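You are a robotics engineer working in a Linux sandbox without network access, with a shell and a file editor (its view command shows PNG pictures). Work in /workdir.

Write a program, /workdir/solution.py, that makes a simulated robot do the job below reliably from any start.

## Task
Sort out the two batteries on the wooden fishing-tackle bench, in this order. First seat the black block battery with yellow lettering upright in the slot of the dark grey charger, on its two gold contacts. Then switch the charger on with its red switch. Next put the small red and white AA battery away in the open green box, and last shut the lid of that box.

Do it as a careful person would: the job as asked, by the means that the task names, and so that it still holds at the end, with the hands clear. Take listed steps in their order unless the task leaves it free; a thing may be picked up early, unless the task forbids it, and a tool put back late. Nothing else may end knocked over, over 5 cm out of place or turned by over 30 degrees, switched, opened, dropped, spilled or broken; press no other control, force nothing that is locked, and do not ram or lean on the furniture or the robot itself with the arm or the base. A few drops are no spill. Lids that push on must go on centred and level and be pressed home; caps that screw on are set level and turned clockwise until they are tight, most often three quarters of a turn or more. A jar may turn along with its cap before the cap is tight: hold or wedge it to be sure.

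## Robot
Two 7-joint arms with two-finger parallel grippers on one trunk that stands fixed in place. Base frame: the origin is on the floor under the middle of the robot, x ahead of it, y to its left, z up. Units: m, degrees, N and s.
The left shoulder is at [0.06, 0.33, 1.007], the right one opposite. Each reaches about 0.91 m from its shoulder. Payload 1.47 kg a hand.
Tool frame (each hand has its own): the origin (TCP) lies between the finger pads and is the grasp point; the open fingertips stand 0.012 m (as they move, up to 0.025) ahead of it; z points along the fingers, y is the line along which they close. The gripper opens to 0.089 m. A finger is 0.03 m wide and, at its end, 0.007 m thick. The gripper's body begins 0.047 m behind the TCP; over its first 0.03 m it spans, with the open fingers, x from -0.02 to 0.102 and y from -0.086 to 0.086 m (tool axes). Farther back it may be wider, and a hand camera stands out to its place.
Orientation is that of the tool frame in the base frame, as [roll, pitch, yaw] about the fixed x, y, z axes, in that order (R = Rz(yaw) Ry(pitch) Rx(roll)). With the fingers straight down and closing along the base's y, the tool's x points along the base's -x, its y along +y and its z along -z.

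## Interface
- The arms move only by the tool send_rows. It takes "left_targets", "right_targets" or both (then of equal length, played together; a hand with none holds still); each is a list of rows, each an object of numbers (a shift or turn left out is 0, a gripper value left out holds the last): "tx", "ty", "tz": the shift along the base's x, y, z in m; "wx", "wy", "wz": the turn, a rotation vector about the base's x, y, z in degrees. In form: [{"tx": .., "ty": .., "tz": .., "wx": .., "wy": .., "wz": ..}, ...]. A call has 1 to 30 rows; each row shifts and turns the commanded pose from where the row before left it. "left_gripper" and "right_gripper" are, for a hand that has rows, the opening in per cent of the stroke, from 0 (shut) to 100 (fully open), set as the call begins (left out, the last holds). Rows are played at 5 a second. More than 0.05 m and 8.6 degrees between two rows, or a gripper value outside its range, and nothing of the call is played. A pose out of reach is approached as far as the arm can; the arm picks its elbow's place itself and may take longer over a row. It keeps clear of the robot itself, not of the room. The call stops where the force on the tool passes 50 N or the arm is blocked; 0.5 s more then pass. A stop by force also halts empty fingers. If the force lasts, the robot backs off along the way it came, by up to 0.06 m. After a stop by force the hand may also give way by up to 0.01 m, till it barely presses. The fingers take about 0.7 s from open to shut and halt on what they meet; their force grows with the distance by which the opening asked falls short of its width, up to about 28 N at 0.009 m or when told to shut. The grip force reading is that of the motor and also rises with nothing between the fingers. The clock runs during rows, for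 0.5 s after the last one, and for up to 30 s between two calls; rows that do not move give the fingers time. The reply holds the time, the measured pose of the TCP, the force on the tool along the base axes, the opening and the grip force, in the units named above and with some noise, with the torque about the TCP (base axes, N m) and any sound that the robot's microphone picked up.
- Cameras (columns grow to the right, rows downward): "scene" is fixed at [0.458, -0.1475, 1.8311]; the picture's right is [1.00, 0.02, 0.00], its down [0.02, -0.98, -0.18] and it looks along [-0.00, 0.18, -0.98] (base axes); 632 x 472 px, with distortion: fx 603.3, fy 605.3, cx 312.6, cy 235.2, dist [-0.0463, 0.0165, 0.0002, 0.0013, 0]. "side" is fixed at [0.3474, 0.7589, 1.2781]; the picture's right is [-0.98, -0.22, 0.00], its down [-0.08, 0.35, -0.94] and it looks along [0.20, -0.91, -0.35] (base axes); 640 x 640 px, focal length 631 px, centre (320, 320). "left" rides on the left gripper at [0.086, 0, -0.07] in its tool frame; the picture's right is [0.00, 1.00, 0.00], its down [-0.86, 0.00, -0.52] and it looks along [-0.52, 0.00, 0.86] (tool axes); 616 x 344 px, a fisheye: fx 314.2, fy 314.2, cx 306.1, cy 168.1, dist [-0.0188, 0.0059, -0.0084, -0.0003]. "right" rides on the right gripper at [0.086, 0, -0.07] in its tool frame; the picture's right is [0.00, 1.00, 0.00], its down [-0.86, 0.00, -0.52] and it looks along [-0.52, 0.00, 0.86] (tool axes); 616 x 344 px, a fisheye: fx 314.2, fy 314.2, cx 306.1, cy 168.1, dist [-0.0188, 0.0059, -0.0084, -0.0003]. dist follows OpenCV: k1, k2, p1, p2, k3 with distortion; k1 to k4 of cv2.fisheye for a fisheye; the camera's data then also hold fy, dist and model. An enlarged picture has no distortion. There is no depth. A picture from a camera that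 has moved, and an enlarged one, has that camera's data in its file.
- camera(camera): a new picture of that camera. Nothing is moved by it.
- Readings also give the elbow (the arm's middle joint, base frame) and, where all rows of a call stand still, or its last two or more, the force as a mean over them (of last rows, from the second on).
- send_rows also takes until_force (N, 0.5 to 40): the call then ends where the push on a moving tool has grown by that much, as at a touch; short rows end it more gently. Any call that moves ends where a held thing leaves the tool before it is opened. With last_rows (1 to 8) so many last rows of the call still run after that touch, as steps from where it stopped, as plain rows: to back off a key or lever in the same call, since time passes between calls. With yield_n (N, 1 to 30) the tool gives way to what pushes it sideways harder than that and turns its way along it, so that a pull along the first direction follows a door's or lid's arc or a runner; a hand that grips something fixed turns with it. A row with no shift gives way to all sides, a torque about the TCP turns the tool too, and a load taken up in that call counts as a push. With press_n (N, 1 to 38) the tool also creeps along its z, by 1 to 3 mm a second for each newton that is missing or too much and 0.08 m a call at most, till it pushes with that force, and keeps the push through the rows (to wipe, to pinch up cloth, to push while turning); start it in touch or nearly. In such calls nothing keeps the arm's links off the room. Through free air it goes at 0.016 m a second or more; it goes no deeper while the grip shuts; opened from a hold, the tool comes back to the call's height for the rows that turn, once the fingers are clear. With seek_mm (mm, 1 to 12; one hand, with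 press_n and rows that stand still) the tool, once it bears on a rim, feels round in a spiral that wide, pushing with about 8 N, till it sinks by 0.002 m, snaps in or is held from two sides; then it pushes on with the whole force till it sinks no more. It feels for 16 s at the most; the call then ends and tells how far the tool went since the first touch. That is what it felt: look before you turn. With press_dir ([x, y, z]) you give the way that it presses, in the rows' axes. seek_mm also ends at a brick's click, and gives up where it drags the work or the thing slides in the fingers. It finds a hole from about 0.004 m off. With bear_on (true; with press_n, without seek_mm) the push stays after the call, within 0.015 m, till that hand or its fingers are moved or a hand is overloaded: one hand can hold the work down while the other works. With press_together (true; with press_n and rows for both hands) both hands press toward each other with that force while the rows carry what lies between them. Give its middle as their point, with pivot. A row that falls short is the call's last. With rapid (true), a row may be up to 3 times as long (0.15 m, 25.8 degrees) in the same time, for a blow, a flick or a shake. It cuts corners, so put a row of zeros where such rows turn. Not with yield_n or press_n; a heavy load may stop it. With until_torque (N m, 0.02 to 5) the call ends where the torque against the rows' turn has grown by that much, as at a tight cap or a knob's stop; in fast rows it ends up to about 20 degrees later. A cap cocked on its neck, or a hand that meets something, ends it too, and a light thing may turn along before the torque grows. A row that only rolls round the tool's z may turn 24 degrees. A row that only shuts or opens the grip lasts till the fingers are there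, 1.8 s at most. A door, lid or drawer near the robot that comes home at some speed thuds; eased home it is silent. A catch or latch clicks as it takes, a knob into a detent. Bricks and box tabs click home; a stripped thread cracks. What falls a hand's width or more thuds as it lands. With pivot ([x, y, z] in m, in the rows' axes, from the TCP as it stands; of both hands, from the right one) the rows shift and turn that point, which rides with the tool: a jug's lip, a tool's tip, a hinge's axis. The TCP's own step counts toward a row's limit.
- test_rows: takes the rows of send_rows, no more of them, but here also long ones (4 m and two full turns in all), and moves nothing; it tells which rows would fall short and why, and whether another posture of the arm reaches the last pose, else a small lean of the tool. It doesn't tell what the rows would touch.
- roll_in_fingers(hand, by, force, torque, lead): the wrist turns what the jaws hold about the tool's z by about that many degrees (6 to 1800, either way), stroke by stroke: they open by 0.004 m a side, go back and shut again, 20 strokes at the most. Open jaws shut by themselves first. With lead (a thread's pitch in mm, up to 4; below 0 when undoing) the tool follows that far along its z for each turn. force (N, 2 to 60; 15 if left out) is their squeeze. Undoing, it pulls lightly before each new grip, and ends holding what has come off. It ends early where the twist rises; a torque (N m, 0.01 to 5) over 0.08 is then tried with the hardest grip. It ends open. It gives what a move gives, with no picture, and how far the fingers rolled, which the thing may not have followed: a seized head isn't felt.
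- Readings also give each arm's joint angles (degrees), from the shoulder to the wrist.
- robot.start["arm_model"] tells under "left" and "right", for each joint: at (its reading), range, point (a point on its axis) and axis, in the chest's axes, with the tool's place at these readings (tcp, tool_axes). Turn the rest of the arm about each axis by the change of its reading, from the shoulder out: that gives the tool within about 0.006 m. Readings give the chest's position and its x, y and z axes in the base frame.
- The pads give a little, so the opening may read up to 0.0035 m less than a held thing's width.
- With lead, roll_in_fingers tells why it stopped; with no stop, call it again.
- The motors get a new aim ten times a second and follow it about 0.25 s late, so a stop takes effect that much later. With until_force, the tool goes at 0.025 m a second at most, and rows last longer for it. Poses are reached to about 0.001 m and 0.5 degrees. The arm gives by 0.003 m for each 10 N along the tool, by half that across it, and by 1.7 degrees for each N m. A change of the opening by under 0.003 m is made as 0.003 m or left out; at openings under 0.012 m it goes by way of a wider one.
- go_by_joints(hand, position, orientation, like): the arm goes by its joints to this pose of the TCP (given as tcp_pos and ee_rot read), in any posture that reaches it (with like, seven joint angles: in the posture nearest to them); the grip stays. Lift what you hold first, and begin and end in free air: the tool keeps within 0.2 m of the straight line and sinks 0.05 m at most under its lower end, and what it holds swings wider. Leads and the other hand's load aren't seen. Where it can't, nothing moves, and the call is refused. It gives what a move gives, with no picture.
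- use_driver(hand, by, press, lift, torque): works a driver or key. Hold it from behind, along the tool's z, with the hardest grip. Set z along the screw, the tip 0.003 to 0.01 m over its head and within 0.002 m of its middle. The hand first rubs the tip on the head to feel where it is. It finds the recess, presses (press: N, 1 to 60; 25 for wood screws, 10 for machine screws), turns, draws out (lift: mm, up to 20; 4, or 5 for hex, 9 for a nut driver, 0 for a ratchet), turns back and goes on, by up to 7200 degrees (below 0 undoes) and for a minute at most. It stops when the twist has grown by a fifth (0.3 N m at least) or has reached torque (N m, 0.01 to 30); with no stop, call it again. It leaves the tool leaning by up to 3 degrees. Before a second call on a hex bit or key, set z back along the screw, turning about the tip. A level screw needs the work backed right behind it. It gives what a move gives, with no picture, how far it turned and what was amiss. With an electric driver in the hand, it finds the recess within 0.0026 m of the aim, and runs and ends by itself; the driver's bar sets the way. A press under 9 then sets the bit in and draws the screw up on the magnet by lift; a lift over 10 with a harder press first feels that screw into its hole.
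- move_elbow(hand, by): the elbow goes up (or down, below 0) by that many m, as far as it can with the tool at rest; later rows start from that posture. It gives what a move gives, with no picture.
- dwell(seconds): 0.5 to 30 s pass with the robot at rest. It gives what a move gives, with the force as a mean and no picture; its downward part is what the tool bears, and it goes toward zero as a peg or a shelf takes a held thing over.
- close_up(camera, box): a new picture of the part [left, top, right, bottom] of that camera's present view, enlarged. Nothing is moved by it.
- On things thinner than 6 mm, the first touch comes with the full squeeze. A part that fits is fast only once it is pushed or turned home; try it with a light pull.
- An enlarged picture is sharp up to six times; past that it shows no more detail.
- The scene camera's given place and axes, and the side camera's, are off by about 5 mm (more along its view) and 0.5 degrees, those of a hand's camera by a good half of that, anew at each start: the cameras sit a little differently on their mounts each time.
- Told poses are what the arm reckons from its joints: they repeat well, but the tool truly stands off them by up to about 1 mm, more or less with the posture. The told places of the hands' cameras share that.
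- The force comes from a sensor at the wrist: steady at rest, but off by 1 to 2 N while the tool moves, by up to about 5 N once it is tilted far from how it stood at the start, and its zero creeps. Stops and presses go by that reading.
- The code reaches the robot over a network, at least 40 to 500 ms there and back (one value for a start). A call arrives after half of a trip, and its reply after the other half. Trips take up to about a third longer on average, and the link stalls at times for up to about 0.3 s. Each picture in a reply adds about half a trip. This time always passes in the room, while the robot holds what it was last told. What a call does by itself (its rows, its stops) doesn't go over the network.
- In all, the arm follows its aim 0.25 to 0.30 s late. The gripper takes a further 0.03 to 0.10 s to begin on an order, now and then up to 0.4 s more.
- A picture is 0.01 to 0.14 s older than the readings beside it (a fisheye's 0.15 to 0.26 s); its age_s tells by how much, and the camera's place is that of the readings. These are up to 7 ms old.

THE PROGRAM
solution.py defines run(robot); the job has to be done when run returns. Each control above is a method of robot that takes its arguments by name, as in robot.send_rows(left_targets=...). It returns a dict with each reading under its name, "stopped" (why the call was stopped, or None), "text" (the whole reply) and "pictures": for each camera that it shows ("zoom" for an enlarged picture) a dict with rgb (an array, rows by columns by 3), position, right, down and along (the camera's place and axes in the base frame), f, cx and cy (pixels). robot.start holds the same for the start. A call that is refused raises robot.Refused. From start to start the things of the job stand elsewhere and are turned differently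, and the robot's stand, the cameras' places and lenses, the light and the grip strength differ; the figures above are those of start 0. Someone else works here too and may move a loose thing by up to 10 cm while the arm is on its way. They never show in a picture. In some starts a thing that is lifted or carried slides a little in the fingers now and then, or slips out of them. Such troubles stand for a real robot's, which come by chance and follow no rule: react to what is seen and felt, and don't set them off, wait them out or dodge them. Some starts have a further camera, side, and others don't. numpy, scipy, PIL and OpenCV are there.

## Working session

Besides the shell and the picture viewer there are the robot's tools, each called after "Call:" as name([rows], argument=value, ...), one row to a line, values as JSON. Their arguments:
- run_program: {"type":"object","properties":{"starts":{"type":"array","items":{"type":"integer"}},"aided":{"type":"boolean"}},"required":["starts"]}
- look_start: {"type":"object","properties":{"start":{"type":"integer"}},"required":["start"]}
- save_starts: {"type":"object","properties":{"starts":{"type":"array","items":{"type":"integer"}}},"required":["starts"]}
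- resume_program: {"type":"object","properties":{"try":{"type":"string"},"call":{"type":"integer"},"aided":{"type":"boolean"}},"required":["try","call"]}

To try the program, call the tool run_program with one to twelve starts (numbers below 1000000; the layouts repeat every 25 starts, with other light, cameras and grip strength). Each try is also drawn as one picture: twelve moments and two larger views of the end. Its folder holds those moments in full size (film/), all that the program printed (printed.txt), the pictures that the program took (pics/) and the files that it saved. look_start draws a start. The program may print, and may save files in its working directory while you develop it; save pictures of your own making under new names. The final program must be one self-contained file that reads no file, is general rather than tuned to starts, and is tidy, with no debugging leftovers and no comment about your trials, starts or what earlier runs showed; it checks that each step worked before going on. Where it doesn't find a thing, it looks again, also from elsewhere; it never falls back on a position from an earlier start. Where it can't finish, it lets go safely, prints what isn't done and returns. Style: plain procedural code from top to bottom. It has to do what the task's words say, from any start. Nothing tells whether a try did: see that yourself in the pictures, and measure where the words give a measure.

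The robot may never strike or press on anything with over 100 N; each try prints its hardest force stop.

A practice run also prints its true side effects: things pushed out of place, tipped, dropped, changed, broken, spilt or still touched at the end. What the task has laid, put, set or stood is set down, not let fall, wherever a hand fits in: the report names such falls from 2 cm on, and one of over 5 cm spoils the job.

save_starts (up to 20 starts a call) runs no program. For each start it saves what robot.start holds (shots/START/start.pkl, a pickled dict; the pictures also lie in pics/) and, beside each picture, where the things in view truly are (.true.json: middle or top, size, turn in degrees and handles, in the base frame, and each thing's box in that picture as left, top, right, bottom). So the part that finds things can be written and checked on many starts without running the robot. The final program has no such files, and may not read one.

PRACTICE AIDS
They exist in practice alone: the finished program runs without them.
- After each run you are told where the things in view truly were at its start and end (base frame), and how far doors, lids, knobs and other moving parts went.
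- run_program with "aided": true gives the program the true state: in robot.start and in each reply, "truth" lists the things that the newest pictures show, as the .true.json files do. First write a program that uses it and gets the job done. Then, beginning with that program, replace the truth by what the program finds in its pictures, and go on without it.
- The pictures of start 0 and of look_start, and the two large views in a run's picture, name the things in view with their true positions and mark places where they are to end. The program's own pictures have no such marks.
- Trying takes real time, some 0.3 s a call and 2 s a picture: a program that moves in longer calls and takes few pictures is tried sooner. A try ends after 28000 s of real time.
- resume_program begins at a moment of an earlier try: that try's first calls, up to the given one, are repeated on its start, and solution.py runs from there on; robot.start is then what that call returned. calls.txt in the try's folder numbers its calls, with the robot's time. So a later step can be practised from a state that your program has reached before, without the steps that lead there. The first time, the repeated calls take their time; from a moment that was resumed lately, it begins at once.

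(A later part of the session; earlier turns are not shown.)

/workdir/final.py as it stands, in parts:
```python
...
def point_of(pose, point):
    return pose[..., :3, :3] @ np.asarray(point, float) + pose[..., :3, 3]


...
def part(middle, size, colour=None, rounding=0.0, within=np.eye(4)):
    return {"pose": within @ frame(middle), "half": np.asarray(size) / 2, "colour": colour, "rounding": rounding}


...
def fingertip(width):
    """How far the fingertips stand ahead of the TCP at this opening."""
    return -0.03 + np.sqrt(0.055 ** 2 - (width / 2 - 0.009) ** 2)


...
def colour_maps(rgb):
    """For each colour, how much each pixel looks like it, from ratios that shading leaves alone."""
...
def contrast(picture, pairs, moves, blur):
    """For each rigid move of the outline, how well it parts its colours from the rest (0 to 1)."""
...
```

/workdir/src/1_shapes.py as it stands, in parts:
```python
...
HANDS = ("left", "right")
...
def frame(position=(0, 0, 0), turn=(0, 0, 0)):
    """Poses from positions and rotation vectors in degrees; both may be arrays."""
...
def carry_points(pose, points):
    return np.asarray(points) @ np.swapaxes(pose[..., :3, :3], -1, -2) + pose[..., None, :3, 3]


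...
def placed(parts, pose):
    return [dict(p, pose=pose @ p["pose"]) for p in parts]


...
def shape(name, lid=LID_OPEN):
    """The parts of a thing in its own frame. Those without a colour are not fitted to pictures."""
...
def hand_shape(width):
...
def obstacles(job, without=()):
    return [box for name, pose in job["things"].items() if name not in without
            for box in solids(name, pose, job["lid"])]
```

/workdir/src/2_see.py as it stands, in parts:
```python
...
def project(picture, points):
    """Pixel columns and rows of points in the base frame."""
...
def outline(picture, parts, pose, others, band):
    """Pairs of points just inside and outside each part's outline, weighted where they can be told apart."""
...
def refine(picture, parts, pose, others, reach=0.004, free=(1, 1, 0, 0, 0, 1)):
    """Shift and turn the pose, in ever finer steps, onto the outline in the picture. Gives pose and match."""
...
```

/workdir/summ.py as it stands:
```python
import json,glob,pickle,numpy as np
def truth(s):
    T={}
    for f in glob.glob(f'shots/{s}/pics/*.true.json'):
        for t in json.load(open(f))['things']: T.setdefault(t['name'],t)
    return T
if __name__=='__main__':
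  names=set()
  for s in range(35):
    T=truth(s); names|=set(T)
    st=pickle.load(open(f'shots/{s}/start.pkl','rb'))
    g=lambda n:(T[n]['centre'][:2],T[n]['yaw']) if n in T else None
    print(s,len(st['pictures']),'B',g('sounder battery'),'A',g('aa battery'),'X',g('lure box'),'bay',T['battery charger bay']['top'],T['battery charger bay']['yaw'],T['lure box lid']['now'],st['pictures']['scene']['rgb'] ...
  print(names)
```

View /workdir/pics/m.png

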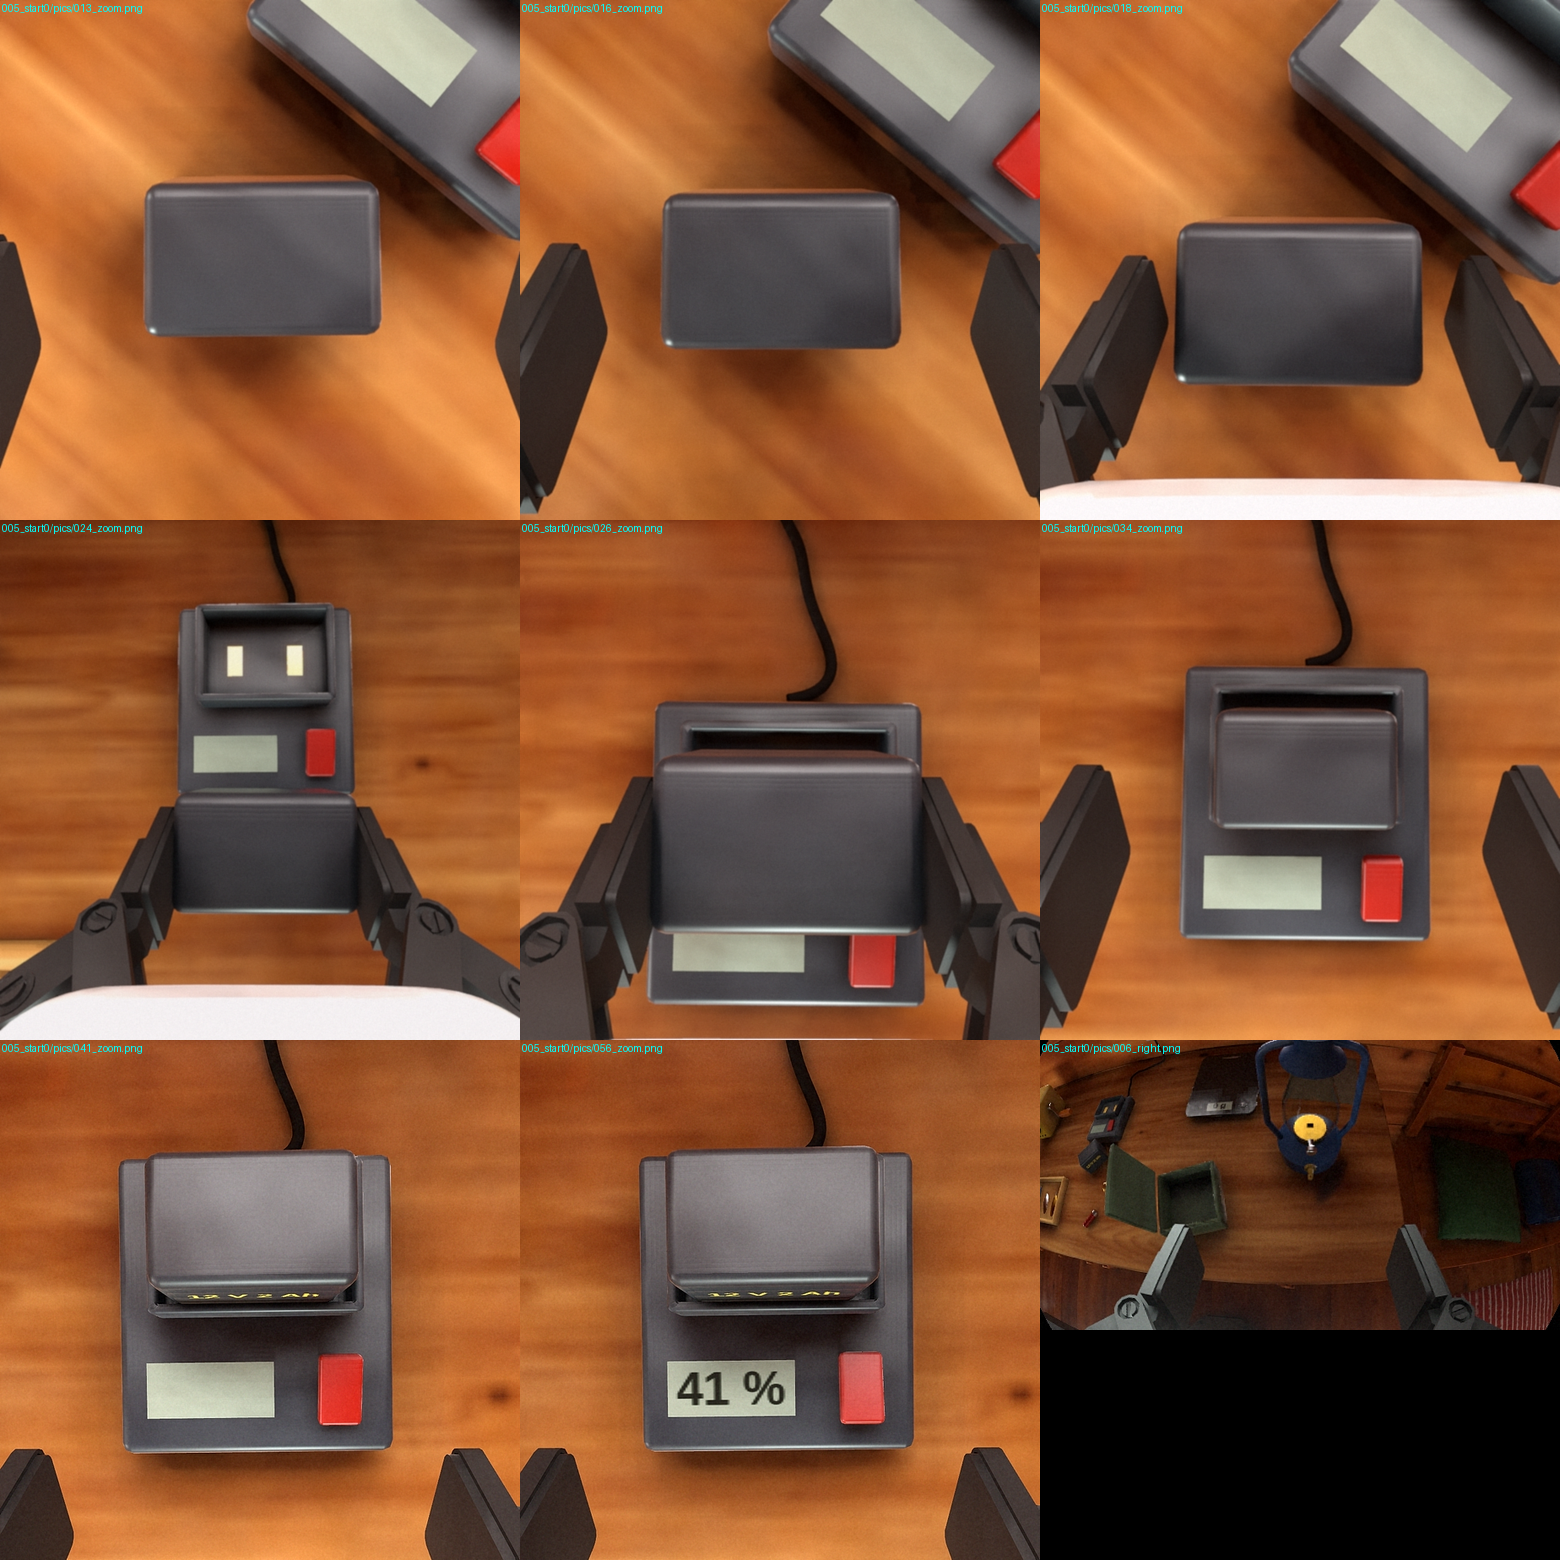

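```bash
cd /workdir; export OMP_NUM_THREADS=1 OPENBLAS_NUM_THREADS=1; cat > tc.py <<'E'
from tsee import *
from PIL import Image
P='runs/005_start0/pics/'
out=[]
for f in ['013_zoom','018_zoom','024_zoom','041_zoom']:
    rgb=np.array(Image.open(P+f+'.png').convert('RGB')); print(rgb.shape)
    m=colour_maps(rgb)
    r,g,b=np.moveaxis(np.log(cv2.GaussianBlur(rgb.astype(np.float32),(0,0),.8)+6),-1,0)
    row=[rgb]+[np.repeat((np.clip(x,0,1)*255).astype(np.uint8)[...,None],3,-1) for x in (m['grey'],m['casing'],(g-b)+.3*(r-g))]
    out.append(np.hstack([cv2.resize(x,(380,380)) for x in row]))
Image.fromarray(np.vstack(out)).save('pics/m.png')
E
python3 tc.py
```

```text
(616, 616, 3)
(616, 616, 3)
(616, 616, 3)
(616, 616, 3)
```

View /workdir/pics/m.png

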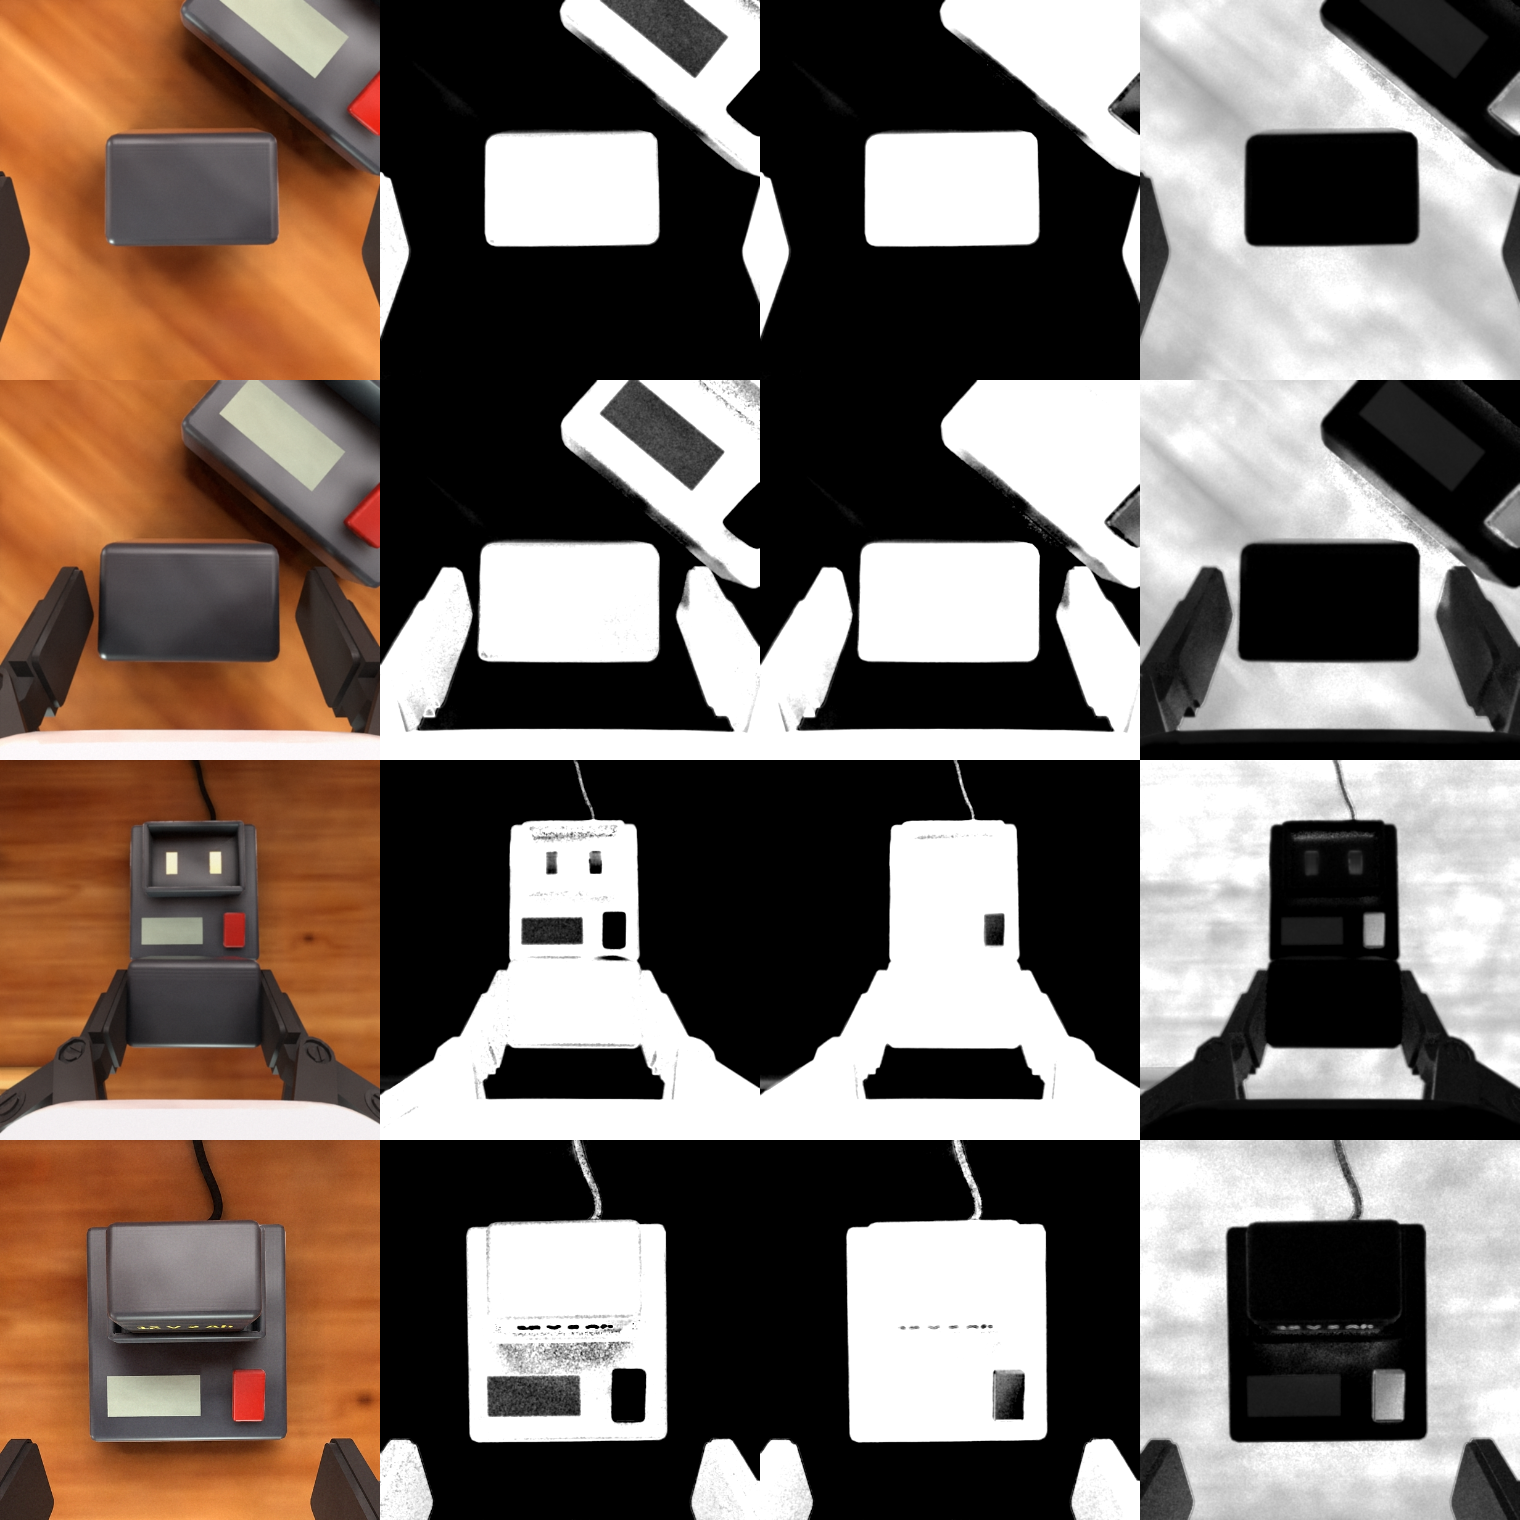

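```bash
cd /workdir; export OMP_NUM_THREADS=1 OPENBLAS_NUM_THREADS=1; cat > rl.py <<'E'
# load a run's pictures with their pickled meta
import sys,pickle,glob,os,json
exec(open('src/1_shapes.py').read()+open('src/2_see.py').read()+open('src/3_plan.py').read())
from PIL import Image
np.set_printoptions(suppress=True,linewidth=200,precision=4)
def load(run):
    ps=sorted(glob.glob(f'{run}/p[0-9]*.pkl')); fs=sorted(f for f in glob.glob(f'{run}/pics/*.png') if not os.path.basename(f).startswith('000'))
    out={}
    for p,f in zip(ps,fs):
        d=pickle.load(open(p,'rb')); d['pic']['rgb']=np.array(Image.open(f).convert('RGB')); d['file']=f
        if d['cam'] in HANDS:
            T,w=d['tool'][d['cam']]; d['pic']['hand']=placed([dict(q,colour='slot') for q in hand_shape(w)],T)
        out[int(os.path.basename(p)[1:-4])]=d
    return out
def tp(d):
    T={t['name']:t for t in d['truth'] or []}; o={}
    for n,k in [('block','sounder battery'),('cell','aa battery'),('box','lure box')]:
        if k in T: o[n]=frame((*T[k]['centre'][:2],T[k]['foot_top_z'][0]),(0,0,T[k]['yaw']))
    if 'battery charger bay' in T:
        b=T['battery charger bay']; o['charger']=frame((*b['top'][:2],0.8),(0,0,b['yaw']+90))
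    return o
def draw(img,pic,parts,col):
    for b in parts:
        c=np.array(list(itertools.product((-1,1),repeat=3)))*b['half']
        for i in range(8):
            for j in range(i):
                if bin(i^j).count('1')==1:
                    u,v=project(pic,carry_points(b['pose'],np.linspace(c[i],c[j],8)))
                    cv2.polylines(img,[np.clip(np.stack([u,v],1)*8,-1e6,1e6).astype(np.int32)],False,col,1,cv2.LINE_AA,3)
def drawpairs(img,pic,pairs):
    for c,i,o,w,_ in pairs:
        for P,col in((i,(0,255,0)),(o,(0,0,255))):
            if len(P):
                for u,v in zip(*project(pic,P)): cv2.circle(img,(int(u),int(v)),2,col,-1)
def show(imgs,cols=3,sz=520):
    imgs=[cv2.resize(i,(sz,int(sz*i.shape[0]/i.shape[1]))) for i in imgs]; h=max(i.shape[0] for i in imgs)
    W=np.zeros((h*((len(imgs)+cols-1)//cols),sz*cols,3),np.uint8)
    for k,i in enumerate(imgs): W[h*(k//cols):h*(k//cols)+i.shape[0],sz*(k%cols):sz*(k%cols+1)]=i
    Image.fromarray(W).save('pics/m.png')
E
cat > t1.py <<'E'
from rl import *
D=load('runs/005_start0'); imgs=[]
for n,name in[(9,'block'),(11,'block'),(13,'block'),(17,'charger'),(25,'charger'),(30,'charger')]:
    d=D[n]; pic=d['pic']; img=pic['rgb'].copy(); T=tp(d)
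    print(n,{k:v for k,v in pic.items() if k not in('rgb','hand')})
    draw(img,pic,placed(shape(name),T[name]),(0,255,255))
    job=d['state']; others=obstacles(job,[name,'lantern'])
    fit,sc=refine(pic,shape(name),job['things'][name],others,0.006)
    drawpairs(img,pic,outline(pic,shape(name),fit,others,0.003)); print(sc)
    imgs.append(img)
show(imgs)
E
python3 t1.py
```

```text
9 {'position': array([0.6491, 0.1732, 1.031 ]), 'right': array([ 0.6401, -0.7683, -0.0022]), 'down': array([-0.7665, -0.6384, -0.0696]), 'along': array([ 0.0521,  0.0462, -0.9976]), 'f': 756.3, 'cx': 309.7, 'cy': 122.1, 'age_s': 0.179}
0.692940532245118
11 {'position': array([0.646 , 0.1698, 0.9912]), 'right': array([ 0.6468, -0.7627, -0.0021]), 'down': array([-0.7608, -0.6452, -0.0695]), 'along': array([ 0.0516,  0.0466, -0.9976]), 'f': 604.2, 'cx': 312.1, 'cy': 164.1, 'age_s': 0.154}
0.5456536084765372
13 {'position': array([0.6461, 0.1713, 0.9515]), 'right': array([ 0.6533, -0.7572,  0.0046]), 'down': array([-0.7554, -0.6521, -0.0639]), 'along': array([ 0.0514,  0.0383, -0.9979]), 'f': 458.7, 'cx': 310.5, 'cy': 208.4, 'age_s': 0.172}
0.5420658968250547
17 {'position': array([0.6886, 0.1514, 1.0154]), 'right': array([-0.0096, -1.    , -0.0021]), 'down': array([-0.9979,  0.0098, -0.0644]), 'along': array([ 0.0644,  0.0016, -0.9979]), 'f': 343.2, 'cx': 310.3, 'cy': 282.2, 'age_s': 0.151}
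0.5576670986540583
25 {'position': array([0.7909, 0.152 , 1.064 ]), 'right': array([ 0.0074, -1.    ,  0.0008]), 'down': array([-0.9977, -0.0076, -0.067 ]), 'along': array([ 0.067 , -0.0002, -0.9978]), 'f': 588.7, 'cx': 309.4, 'cy': 169.5, 'age_s': 0.174}
0.826013359175342
30 {'position': array([0.7227, 0.1517, 1.0339]), 'right': array([-0.0092, -1.    ,  0.0006]), 'down': array([-0.9998,  0.0092,  0.0185]), 'along': array([-0.0185, -0.0005, -0.9998]), 'f': 559.1, 'cx': 302.8, 'cy': 386.1, 'age_s': 0.192}
0.9984855992080168
```

View /workdir/pics/m.png

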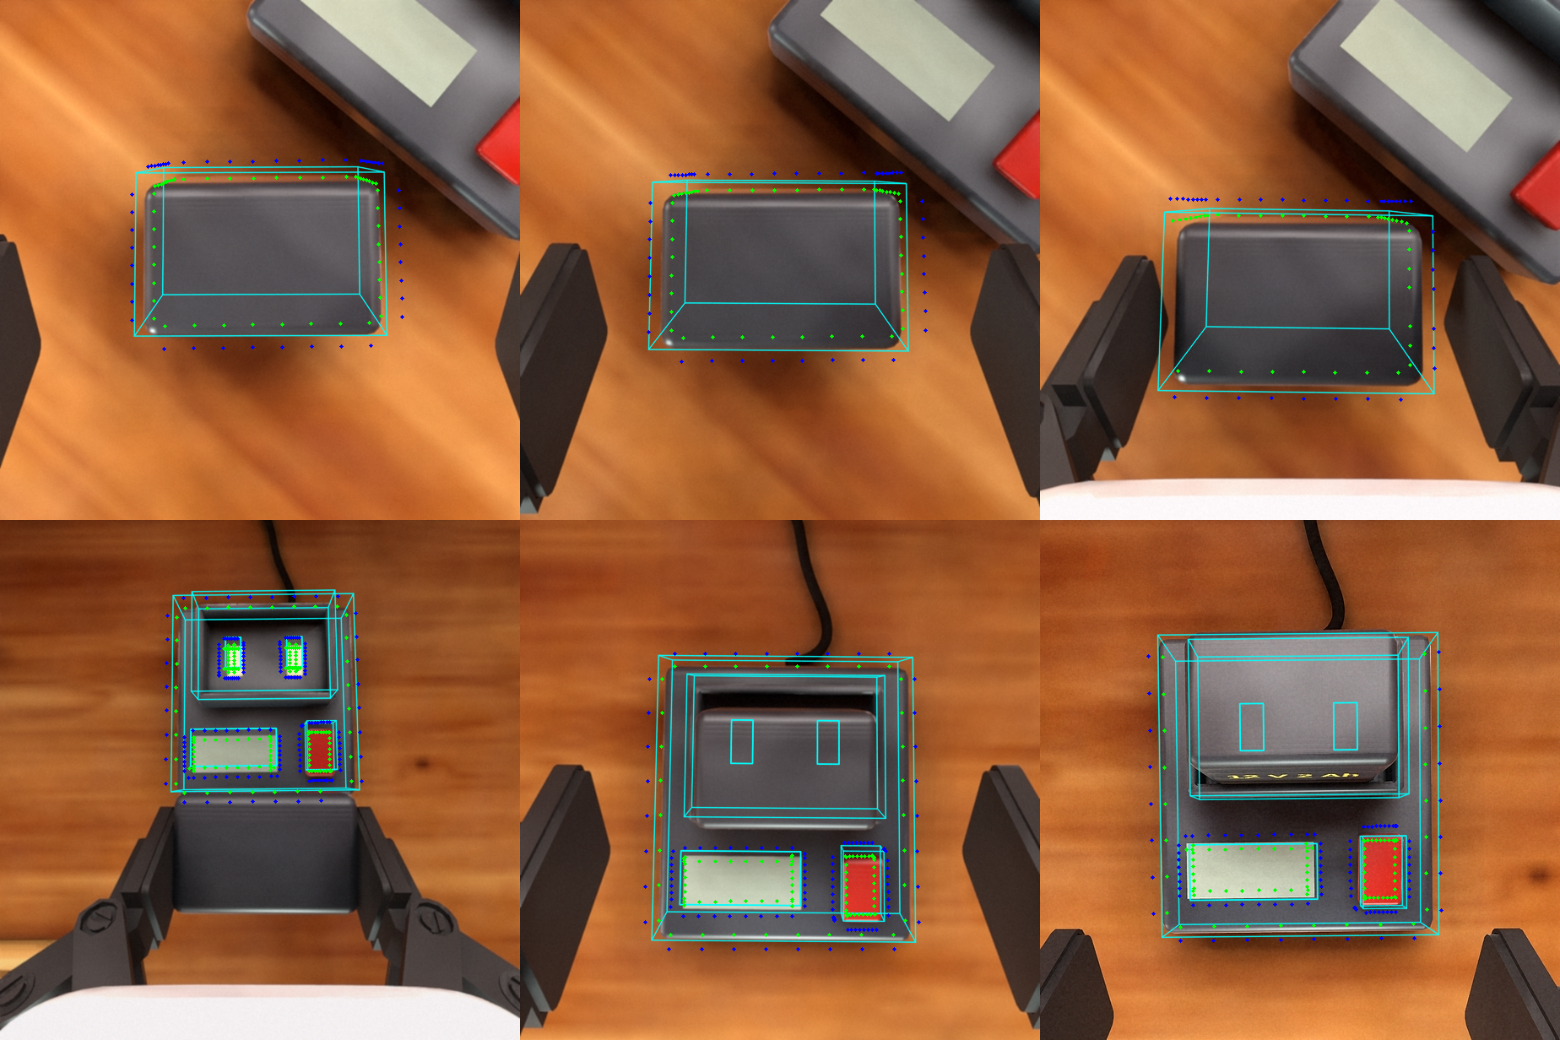

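```bash
cd /workdir; export OMP_NUM_THREADS=1 OPENBLAS_NUM_THREADS=1; cat > t2.py <<'E'
from rl import *
def toolp(st,h):
    P=np.eye(4); P[:3,3]=st[h+'_tcp_pos']; P[:3,:3]=Rotation.from_euler('xyz',st[h+'_ee_rot'],degrees=True).as_matrix(); return P
if __name__=='__main__':
  imgs=[]
  for s in range(35):
    st=pickle.load(open(f'shots/{s}/start.pkl','rb')); h='left'; pic=st['pictures'][h]; P=toolp(st,h); I=np.linalg.inv(P)
    if s<14: print(s,point_of(I,pic['position']),I[:3,:3]@pic['along'],pic['rgb'].shape,pic['f'],pic.get('model'),P[:3,3],st['chest position'],st['left_width'])
    if s in(0,1,2,3,4,5):
        img=cv2.resize(pic['rgb'],None,fx=1,fy=1).copy(); draw(img,pic,placed(hand_shape(0.0887)[5:],P),(0,255,255)); imgs.append(img)
  show(imgs,2,780)
E
python3 t2.py
```

```text
0 [ 0.0868  0.0006 -0.0692] [-0.517  -0.001   0.8561] (344, 616, 3) 314.2 fisheye [0.3551 0.1654 1.1884] [-0.0001, 0.0, 1.007] 0.0887
1 [ 0.0851 -0.0006 -0.069 ] [-0.5181  0.0001  0.8554] (344, 616, 3) 314.2 fisheye [0.3697 0.1293 1.1675] [-0.0, 0.0001, 1.007] 0.0887
2 [ 0.0857  0.     -0.0695] [-0.5162  0.0001  0.8564] (344, 616, 3) 314.2 fisheye [0.3484 0.1801 1.172 ] [-0.0002, -0.0001, 1.0069] 0.0887
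3 [ 0.0872  0.0002 -0.069 ] [-0.5171  0.0016  0.856 ] (344, 616, 3) 314.2 fisheye [0.375  0.1147 1.1218] [0.0001, 0.0002, 1.0071] 0.0887
4 [ 0.0869 -0.0001 -0.0689] [-0.5171  0.0001  0.8559] (344, 616, 3) 314.2 fisheye [0.3626 0.1472 1.1515] [-0.0001, -0.0, 1.007] 0.0888
5 [ 0.0871 -0.0001 -0.0693] [-0.5169  0.0013  0.856 ] (344, 616, 3) 314.2 fisheye [0.3491 0.1779 1.1133] [0.0, 0.0002, 1.007] 0.0888
6 [ 0.0854  0.0002 -0.0692] [-0.5189 -0.0005  0.8549] (344, 616, 3) 314.2 fisheye [0.4097 0.2165 1.0893] [-0.0, -0.0001, 1.0069] 0.0888
7 [ 0.0853 -0.0002 -0.0693] [-0.5159 -0.0001  0.8567] (344, 616, 3) 314.2 fisheye [0.362  0.1491 1.1651] [-0.0001, 0.0002, 1.0069] 0.0888
8 [ 0.0873 -0.0006 -0.0693] [-0.5175 -0.0002  0.8557] (344, 616, 3) 314.2 fisheye [0.3544 0.167  1.1022] [0.0001, 0.0, 1.007] 0.0888
9 [ 0.0859 -0.0008 -0.0692] [-0.5157 -0.0004  0.8568] (344, 616, 3) 314.2 fisheye [0.3579 0.16   1.1367] [0.0, -0.0001, 1.0071] 0.0888
10 [ 0.0857 -0.0008 -0.0691] [-0.5161  0.002   0.8565] (344, 616, 3) 314.2 fisheye [0.3659 0.1396 1.184 ] [-0.0001, -0.0, 1.0071] 0.0889
11 [ 0.0864 -0.0009 -0.0693] [-0.5166 -0.0002  0.8563] (344, 616, 3) 314.2 fisheye [0.3438 0.187  1.1533] [0.0001, 0.0, 1.0069] 0.0888
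12 [ 0.0855  0.0009 -0.0689] [-0.5168 -0.0003  0.8561] (344, 616, 3) 314.2 fisheye [0.3668 0.1381 1.1867] [-0.0001, 0.0, 1.0069] 0.0889
13 [ 0.0871  0.     -0.0692] [-0.5163 -0.0016  0.8565] (344, 616, 3) 314.2 fisheye [0.3538 0.1673 1.1736] [-0.0, -0.0, 1.007] 0.0888
```

View /workdir/pics/m.png

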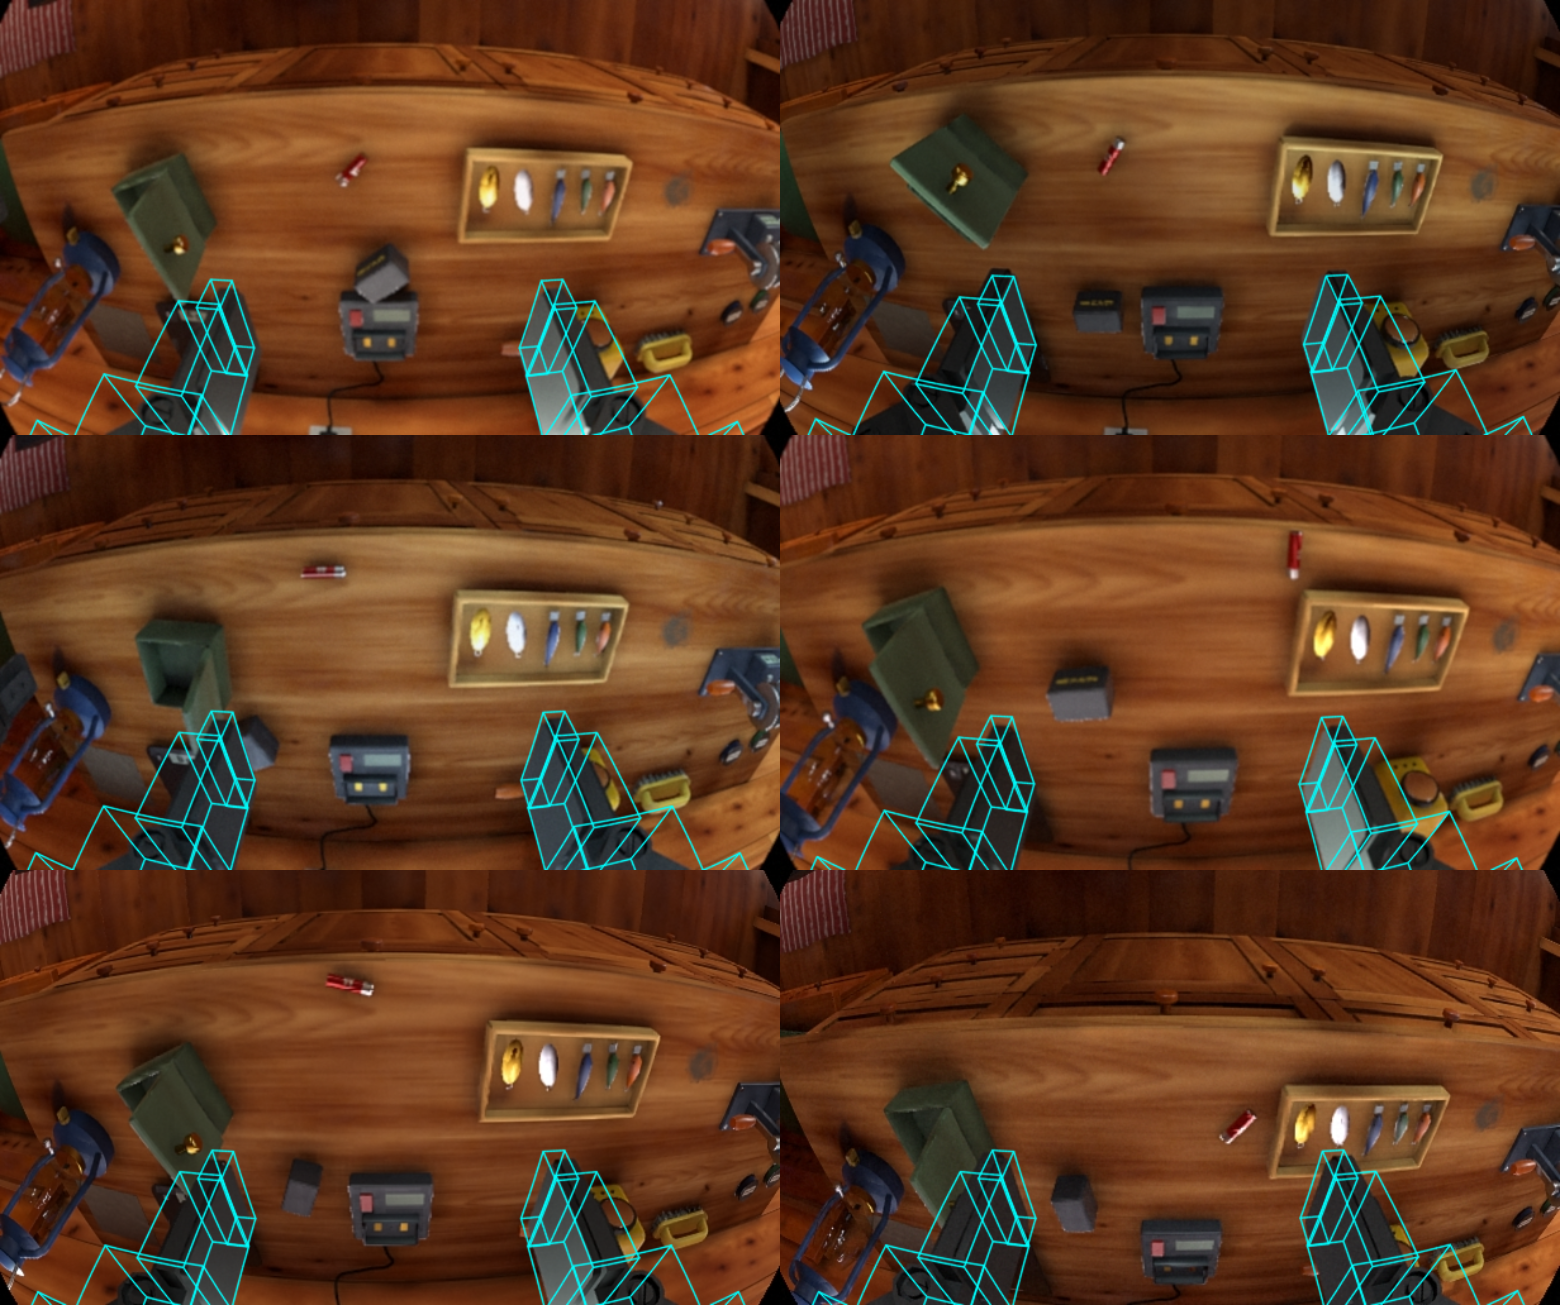

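```bash
cd /workdir; export OMP_NUM_THREADS=1 OPENBLAS_NUM_THREADS=1; python3 - <<'E'
from summ import *
seen={}
for s in range(35):
    T=truth(s); b=np.array(T['battery charger bay']['top'][:2])
    for n,t in T.items():
        if 'centre' in t: seen.setdefault(n,[]).append((np.array(t['centre'][:2])-b,t))
for n,v in seen.items():
    a=np.array([x[0] for x in v]); t=v[0][1]
    print(n,len(v),a.min(0).round(2),a.max(0).round(2),t.get('size'),t.get('foot_top_z'),t.get('handles'))
E
cat > t3.py <<'E'
from rl import *
D=load('runs/005_start0'); imgs=[]
for n in(13,25,4):
    d=D[n]; pic=d['pic']; img=pic['rgb'].copy(); T,w=d['tool'][d['cam']]
    if n==4: img=np.clip(img*2.0,0,255).astype(np.uint8)
    draw(img,pic,placed([p for i,p in enumerate(hand_shape(w)) if i in(5,6,9,10)],T),(0,255,255)); imgs.append(img)
show(imgs[:2],2,800)
E
python3 t3.py
```

```text
sounder battery 35 [-0.29 -0.29] [-0.03  0.02] [0.07, 0.045, 0.05] [0.8, 0.85] None
battery charger switch 35 [-0.06 -0.04] [-0.06 -0.03] None None [[0.716, 0.115, 0.84]]
aa battery 35 [-0.37 -0.09] [-0.1   0.18] [0.05, 0.014, 0.015] [0.8, 0.814] None
lure box 35 [-0.32 -0.4 ] [-0.13 -0.2 ] [0.12, 0.12, 0.05] [0.8, 0.85] None
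lure box lid 35 [-0.36 -0.44] [-0.11 -0.12] None None [[0.49, -0.057, 0.949]]
oil lantern 34 [-0.13 -0.53] [-0.13 -0.53] [0.165, 0.121, 0.353] [0.8, 1.153] [[0.64, -0.38, 1.15]]
oil lantern globe 33 [-0.13 -0.53] [-0.13 -0.53] None None [[0.579, -0.38, 0.89]]
oil lantern wick dial 25 [-0.2  -0.53] [-0.2  -0.53] None None [[0.566, -0.38, 0.832]]
spoon lure 35 [-0.28  0.15] [-0.27  0.15] [0.026, 0.062, 0.006] [0.808, 0.814] None
wobbler lure 24 [-0.26  0.24] [-0.26  0.25] [0.014, 0.072, 0.017] [0.803, 0.829] None
lure tray 25 [-0.26  0.23] [-0.26  0.23] [0.24, 0.13, 0.025] [0.8, 0.825] None
battery charger 1 [-0.03  0.  ] [-0.03  0.  ] [0.12, 0.13, 0.048] [0.8, 0.848] None
kitchen scale tare button 2 [-0.03 -0.38] [-0.03 -0.38] None None [[0.744, -0.235, 0.821]]
```

View /workdir/pics/m.png

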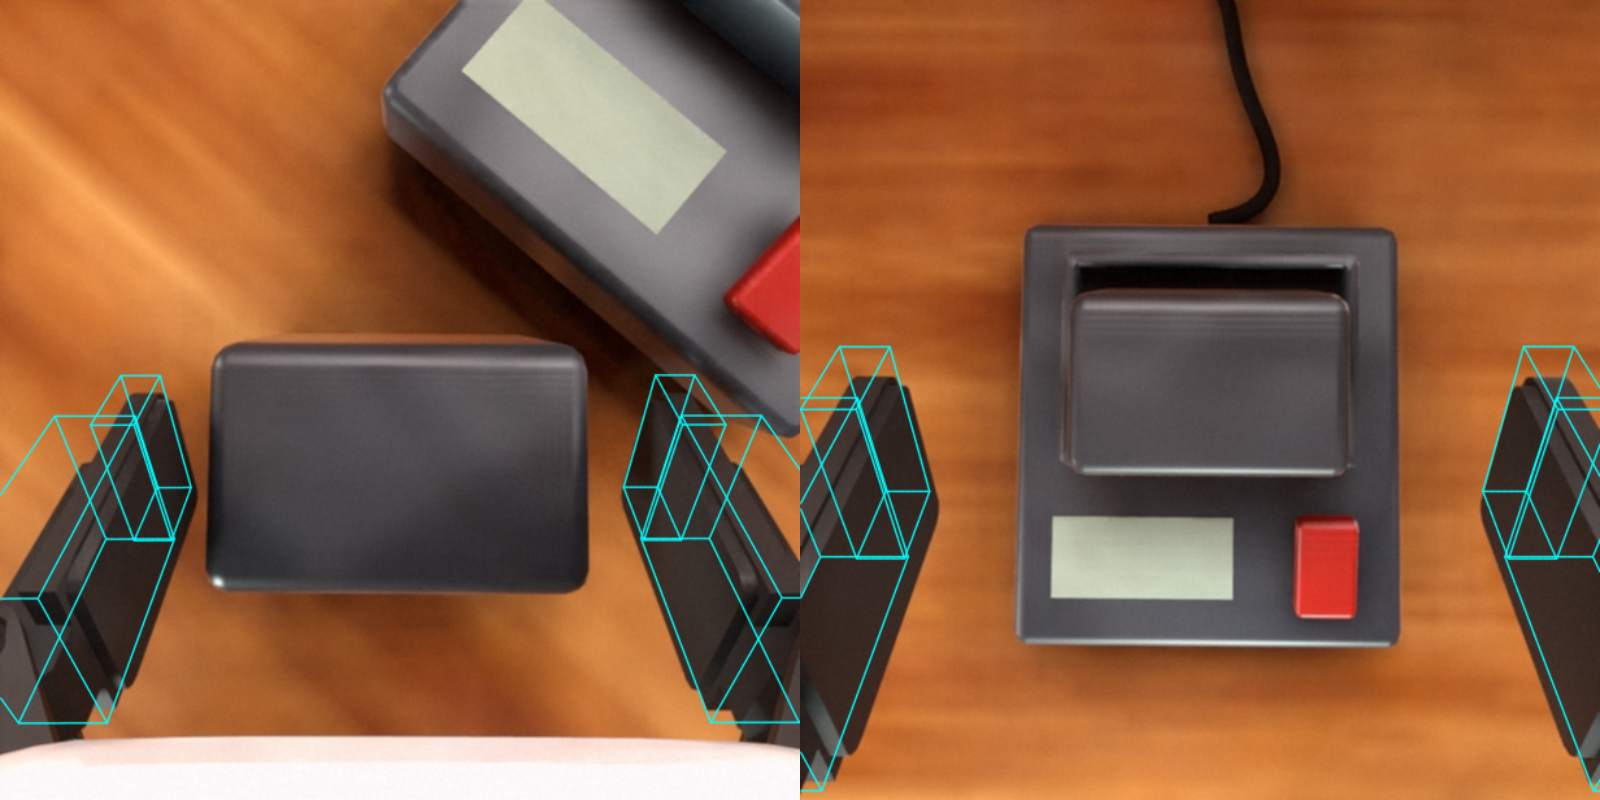

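```bash
cd /workdir; export OMP_NUM_THREADS=1 OPENBLAS_NUM_THREADS=1; cat > t4.py <<'E'
from rl import *
from t2 import toolp
def pads(w,W=0.03,th=0.007,L=0.03,rd=0.001):
    tip=fingertip(w)
    return [part((0,s*(w/2+th/2),tip-L/2),(W,th,L),'casing',rd) for s in(-1,1)]
def rear(w):
    tip=fingertip(w)
    return [part((0.003,s*(w/2+0.012),tip-0.04),(0.032,0.014,0.04),'slot') for s in(-1,1)]+[part((0,s*(w/2+0.004),tip-0.05),(0.03,0.008,0.04),'slot') for s in(-1,1)]
def fitpads(pic,T,w,**k):
    p=dict(pic); p.pop('hand',None)
    fit,sc=refine(p,pads(w,**k),T,placed(rear(w),T),0.005,(1,1,1,0,0,0))
    prs=outline(p,pads(w,**k),fit,placed(rear(w),T),0.001)
    return (np.linalg.inv(T)@fit)[:3,3],contrast(p,prs,np.eye(4)[None],0)[0],prs
if __name__=='__main__':
  for W,th in((0.03,0.007),(0.028,0.007),(0.028,0.006),(0.03,0.006),(0.032,0.006)):
    R=[];imgs=[]
    for s in range(35):
        st=pickle.load(open(f'shots/{s}/start.pkl','rb'))
        for h in HANDS:
            pic=st['pictures'][h]; e,sc,prs=fitpads(pic,toolp(st,h),st[h+'_width'],W=W,th=th); R.append([*e*1000,sc])
            if s<3: 
                img=pic['rgb'].copy(); k=3; big=dict(pic,f=pic['f']*k,fy=pic['fy']*k,cx=(pic['cx']+.5)*k-.5,cy=(pic['cy']+.5)*k-.5); img=cv2.resize(img,None,fx=k,fy=k); drawpairs(img,big,prs); imgs.append(img[550:,350:1500])
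    R=np.array(R); g=R[:,3]>np.median(R[:,3]); print(W,th,R[g].mean(0),R[g].std(0),np.percentile(R[:,3],[10,50,90]))
    if W==0.03 and th==0.007: show(imgs,2,800)
E
python3 t4.py
```

```text
0.03 0.007 [-0.5642 -0.6208  0.271   0.7669] [2.5323 1.9424 2.8737 0.0801] [0.3057 0.6216 0.8359]
0.028 0.007 [-1.2593 -0.7714  0.7693  0.7152] [2.7895 1.9869 2.9643 0.0663] [0.296  0.5953 0.7735]
0.028 0.006 [-1.7026 -0.6928  0.8758  0.7083] [2.616  1.9405 3.0154 0.0684] [0.2921 0.5797 0.7667]
0.03 0.006 [-1.2229 -0.4639  0.7466  0.7324] [2.5581 1.9296 2.9135 0.0704] [0.2816 0.5656 0.7872]
0.032 0.006 [-0.1537 -0.5848 -0.1068  0.7349] [2.5392 1.9142 2.8592 0.0743] [0.3357 0.5983 0.8042]
```

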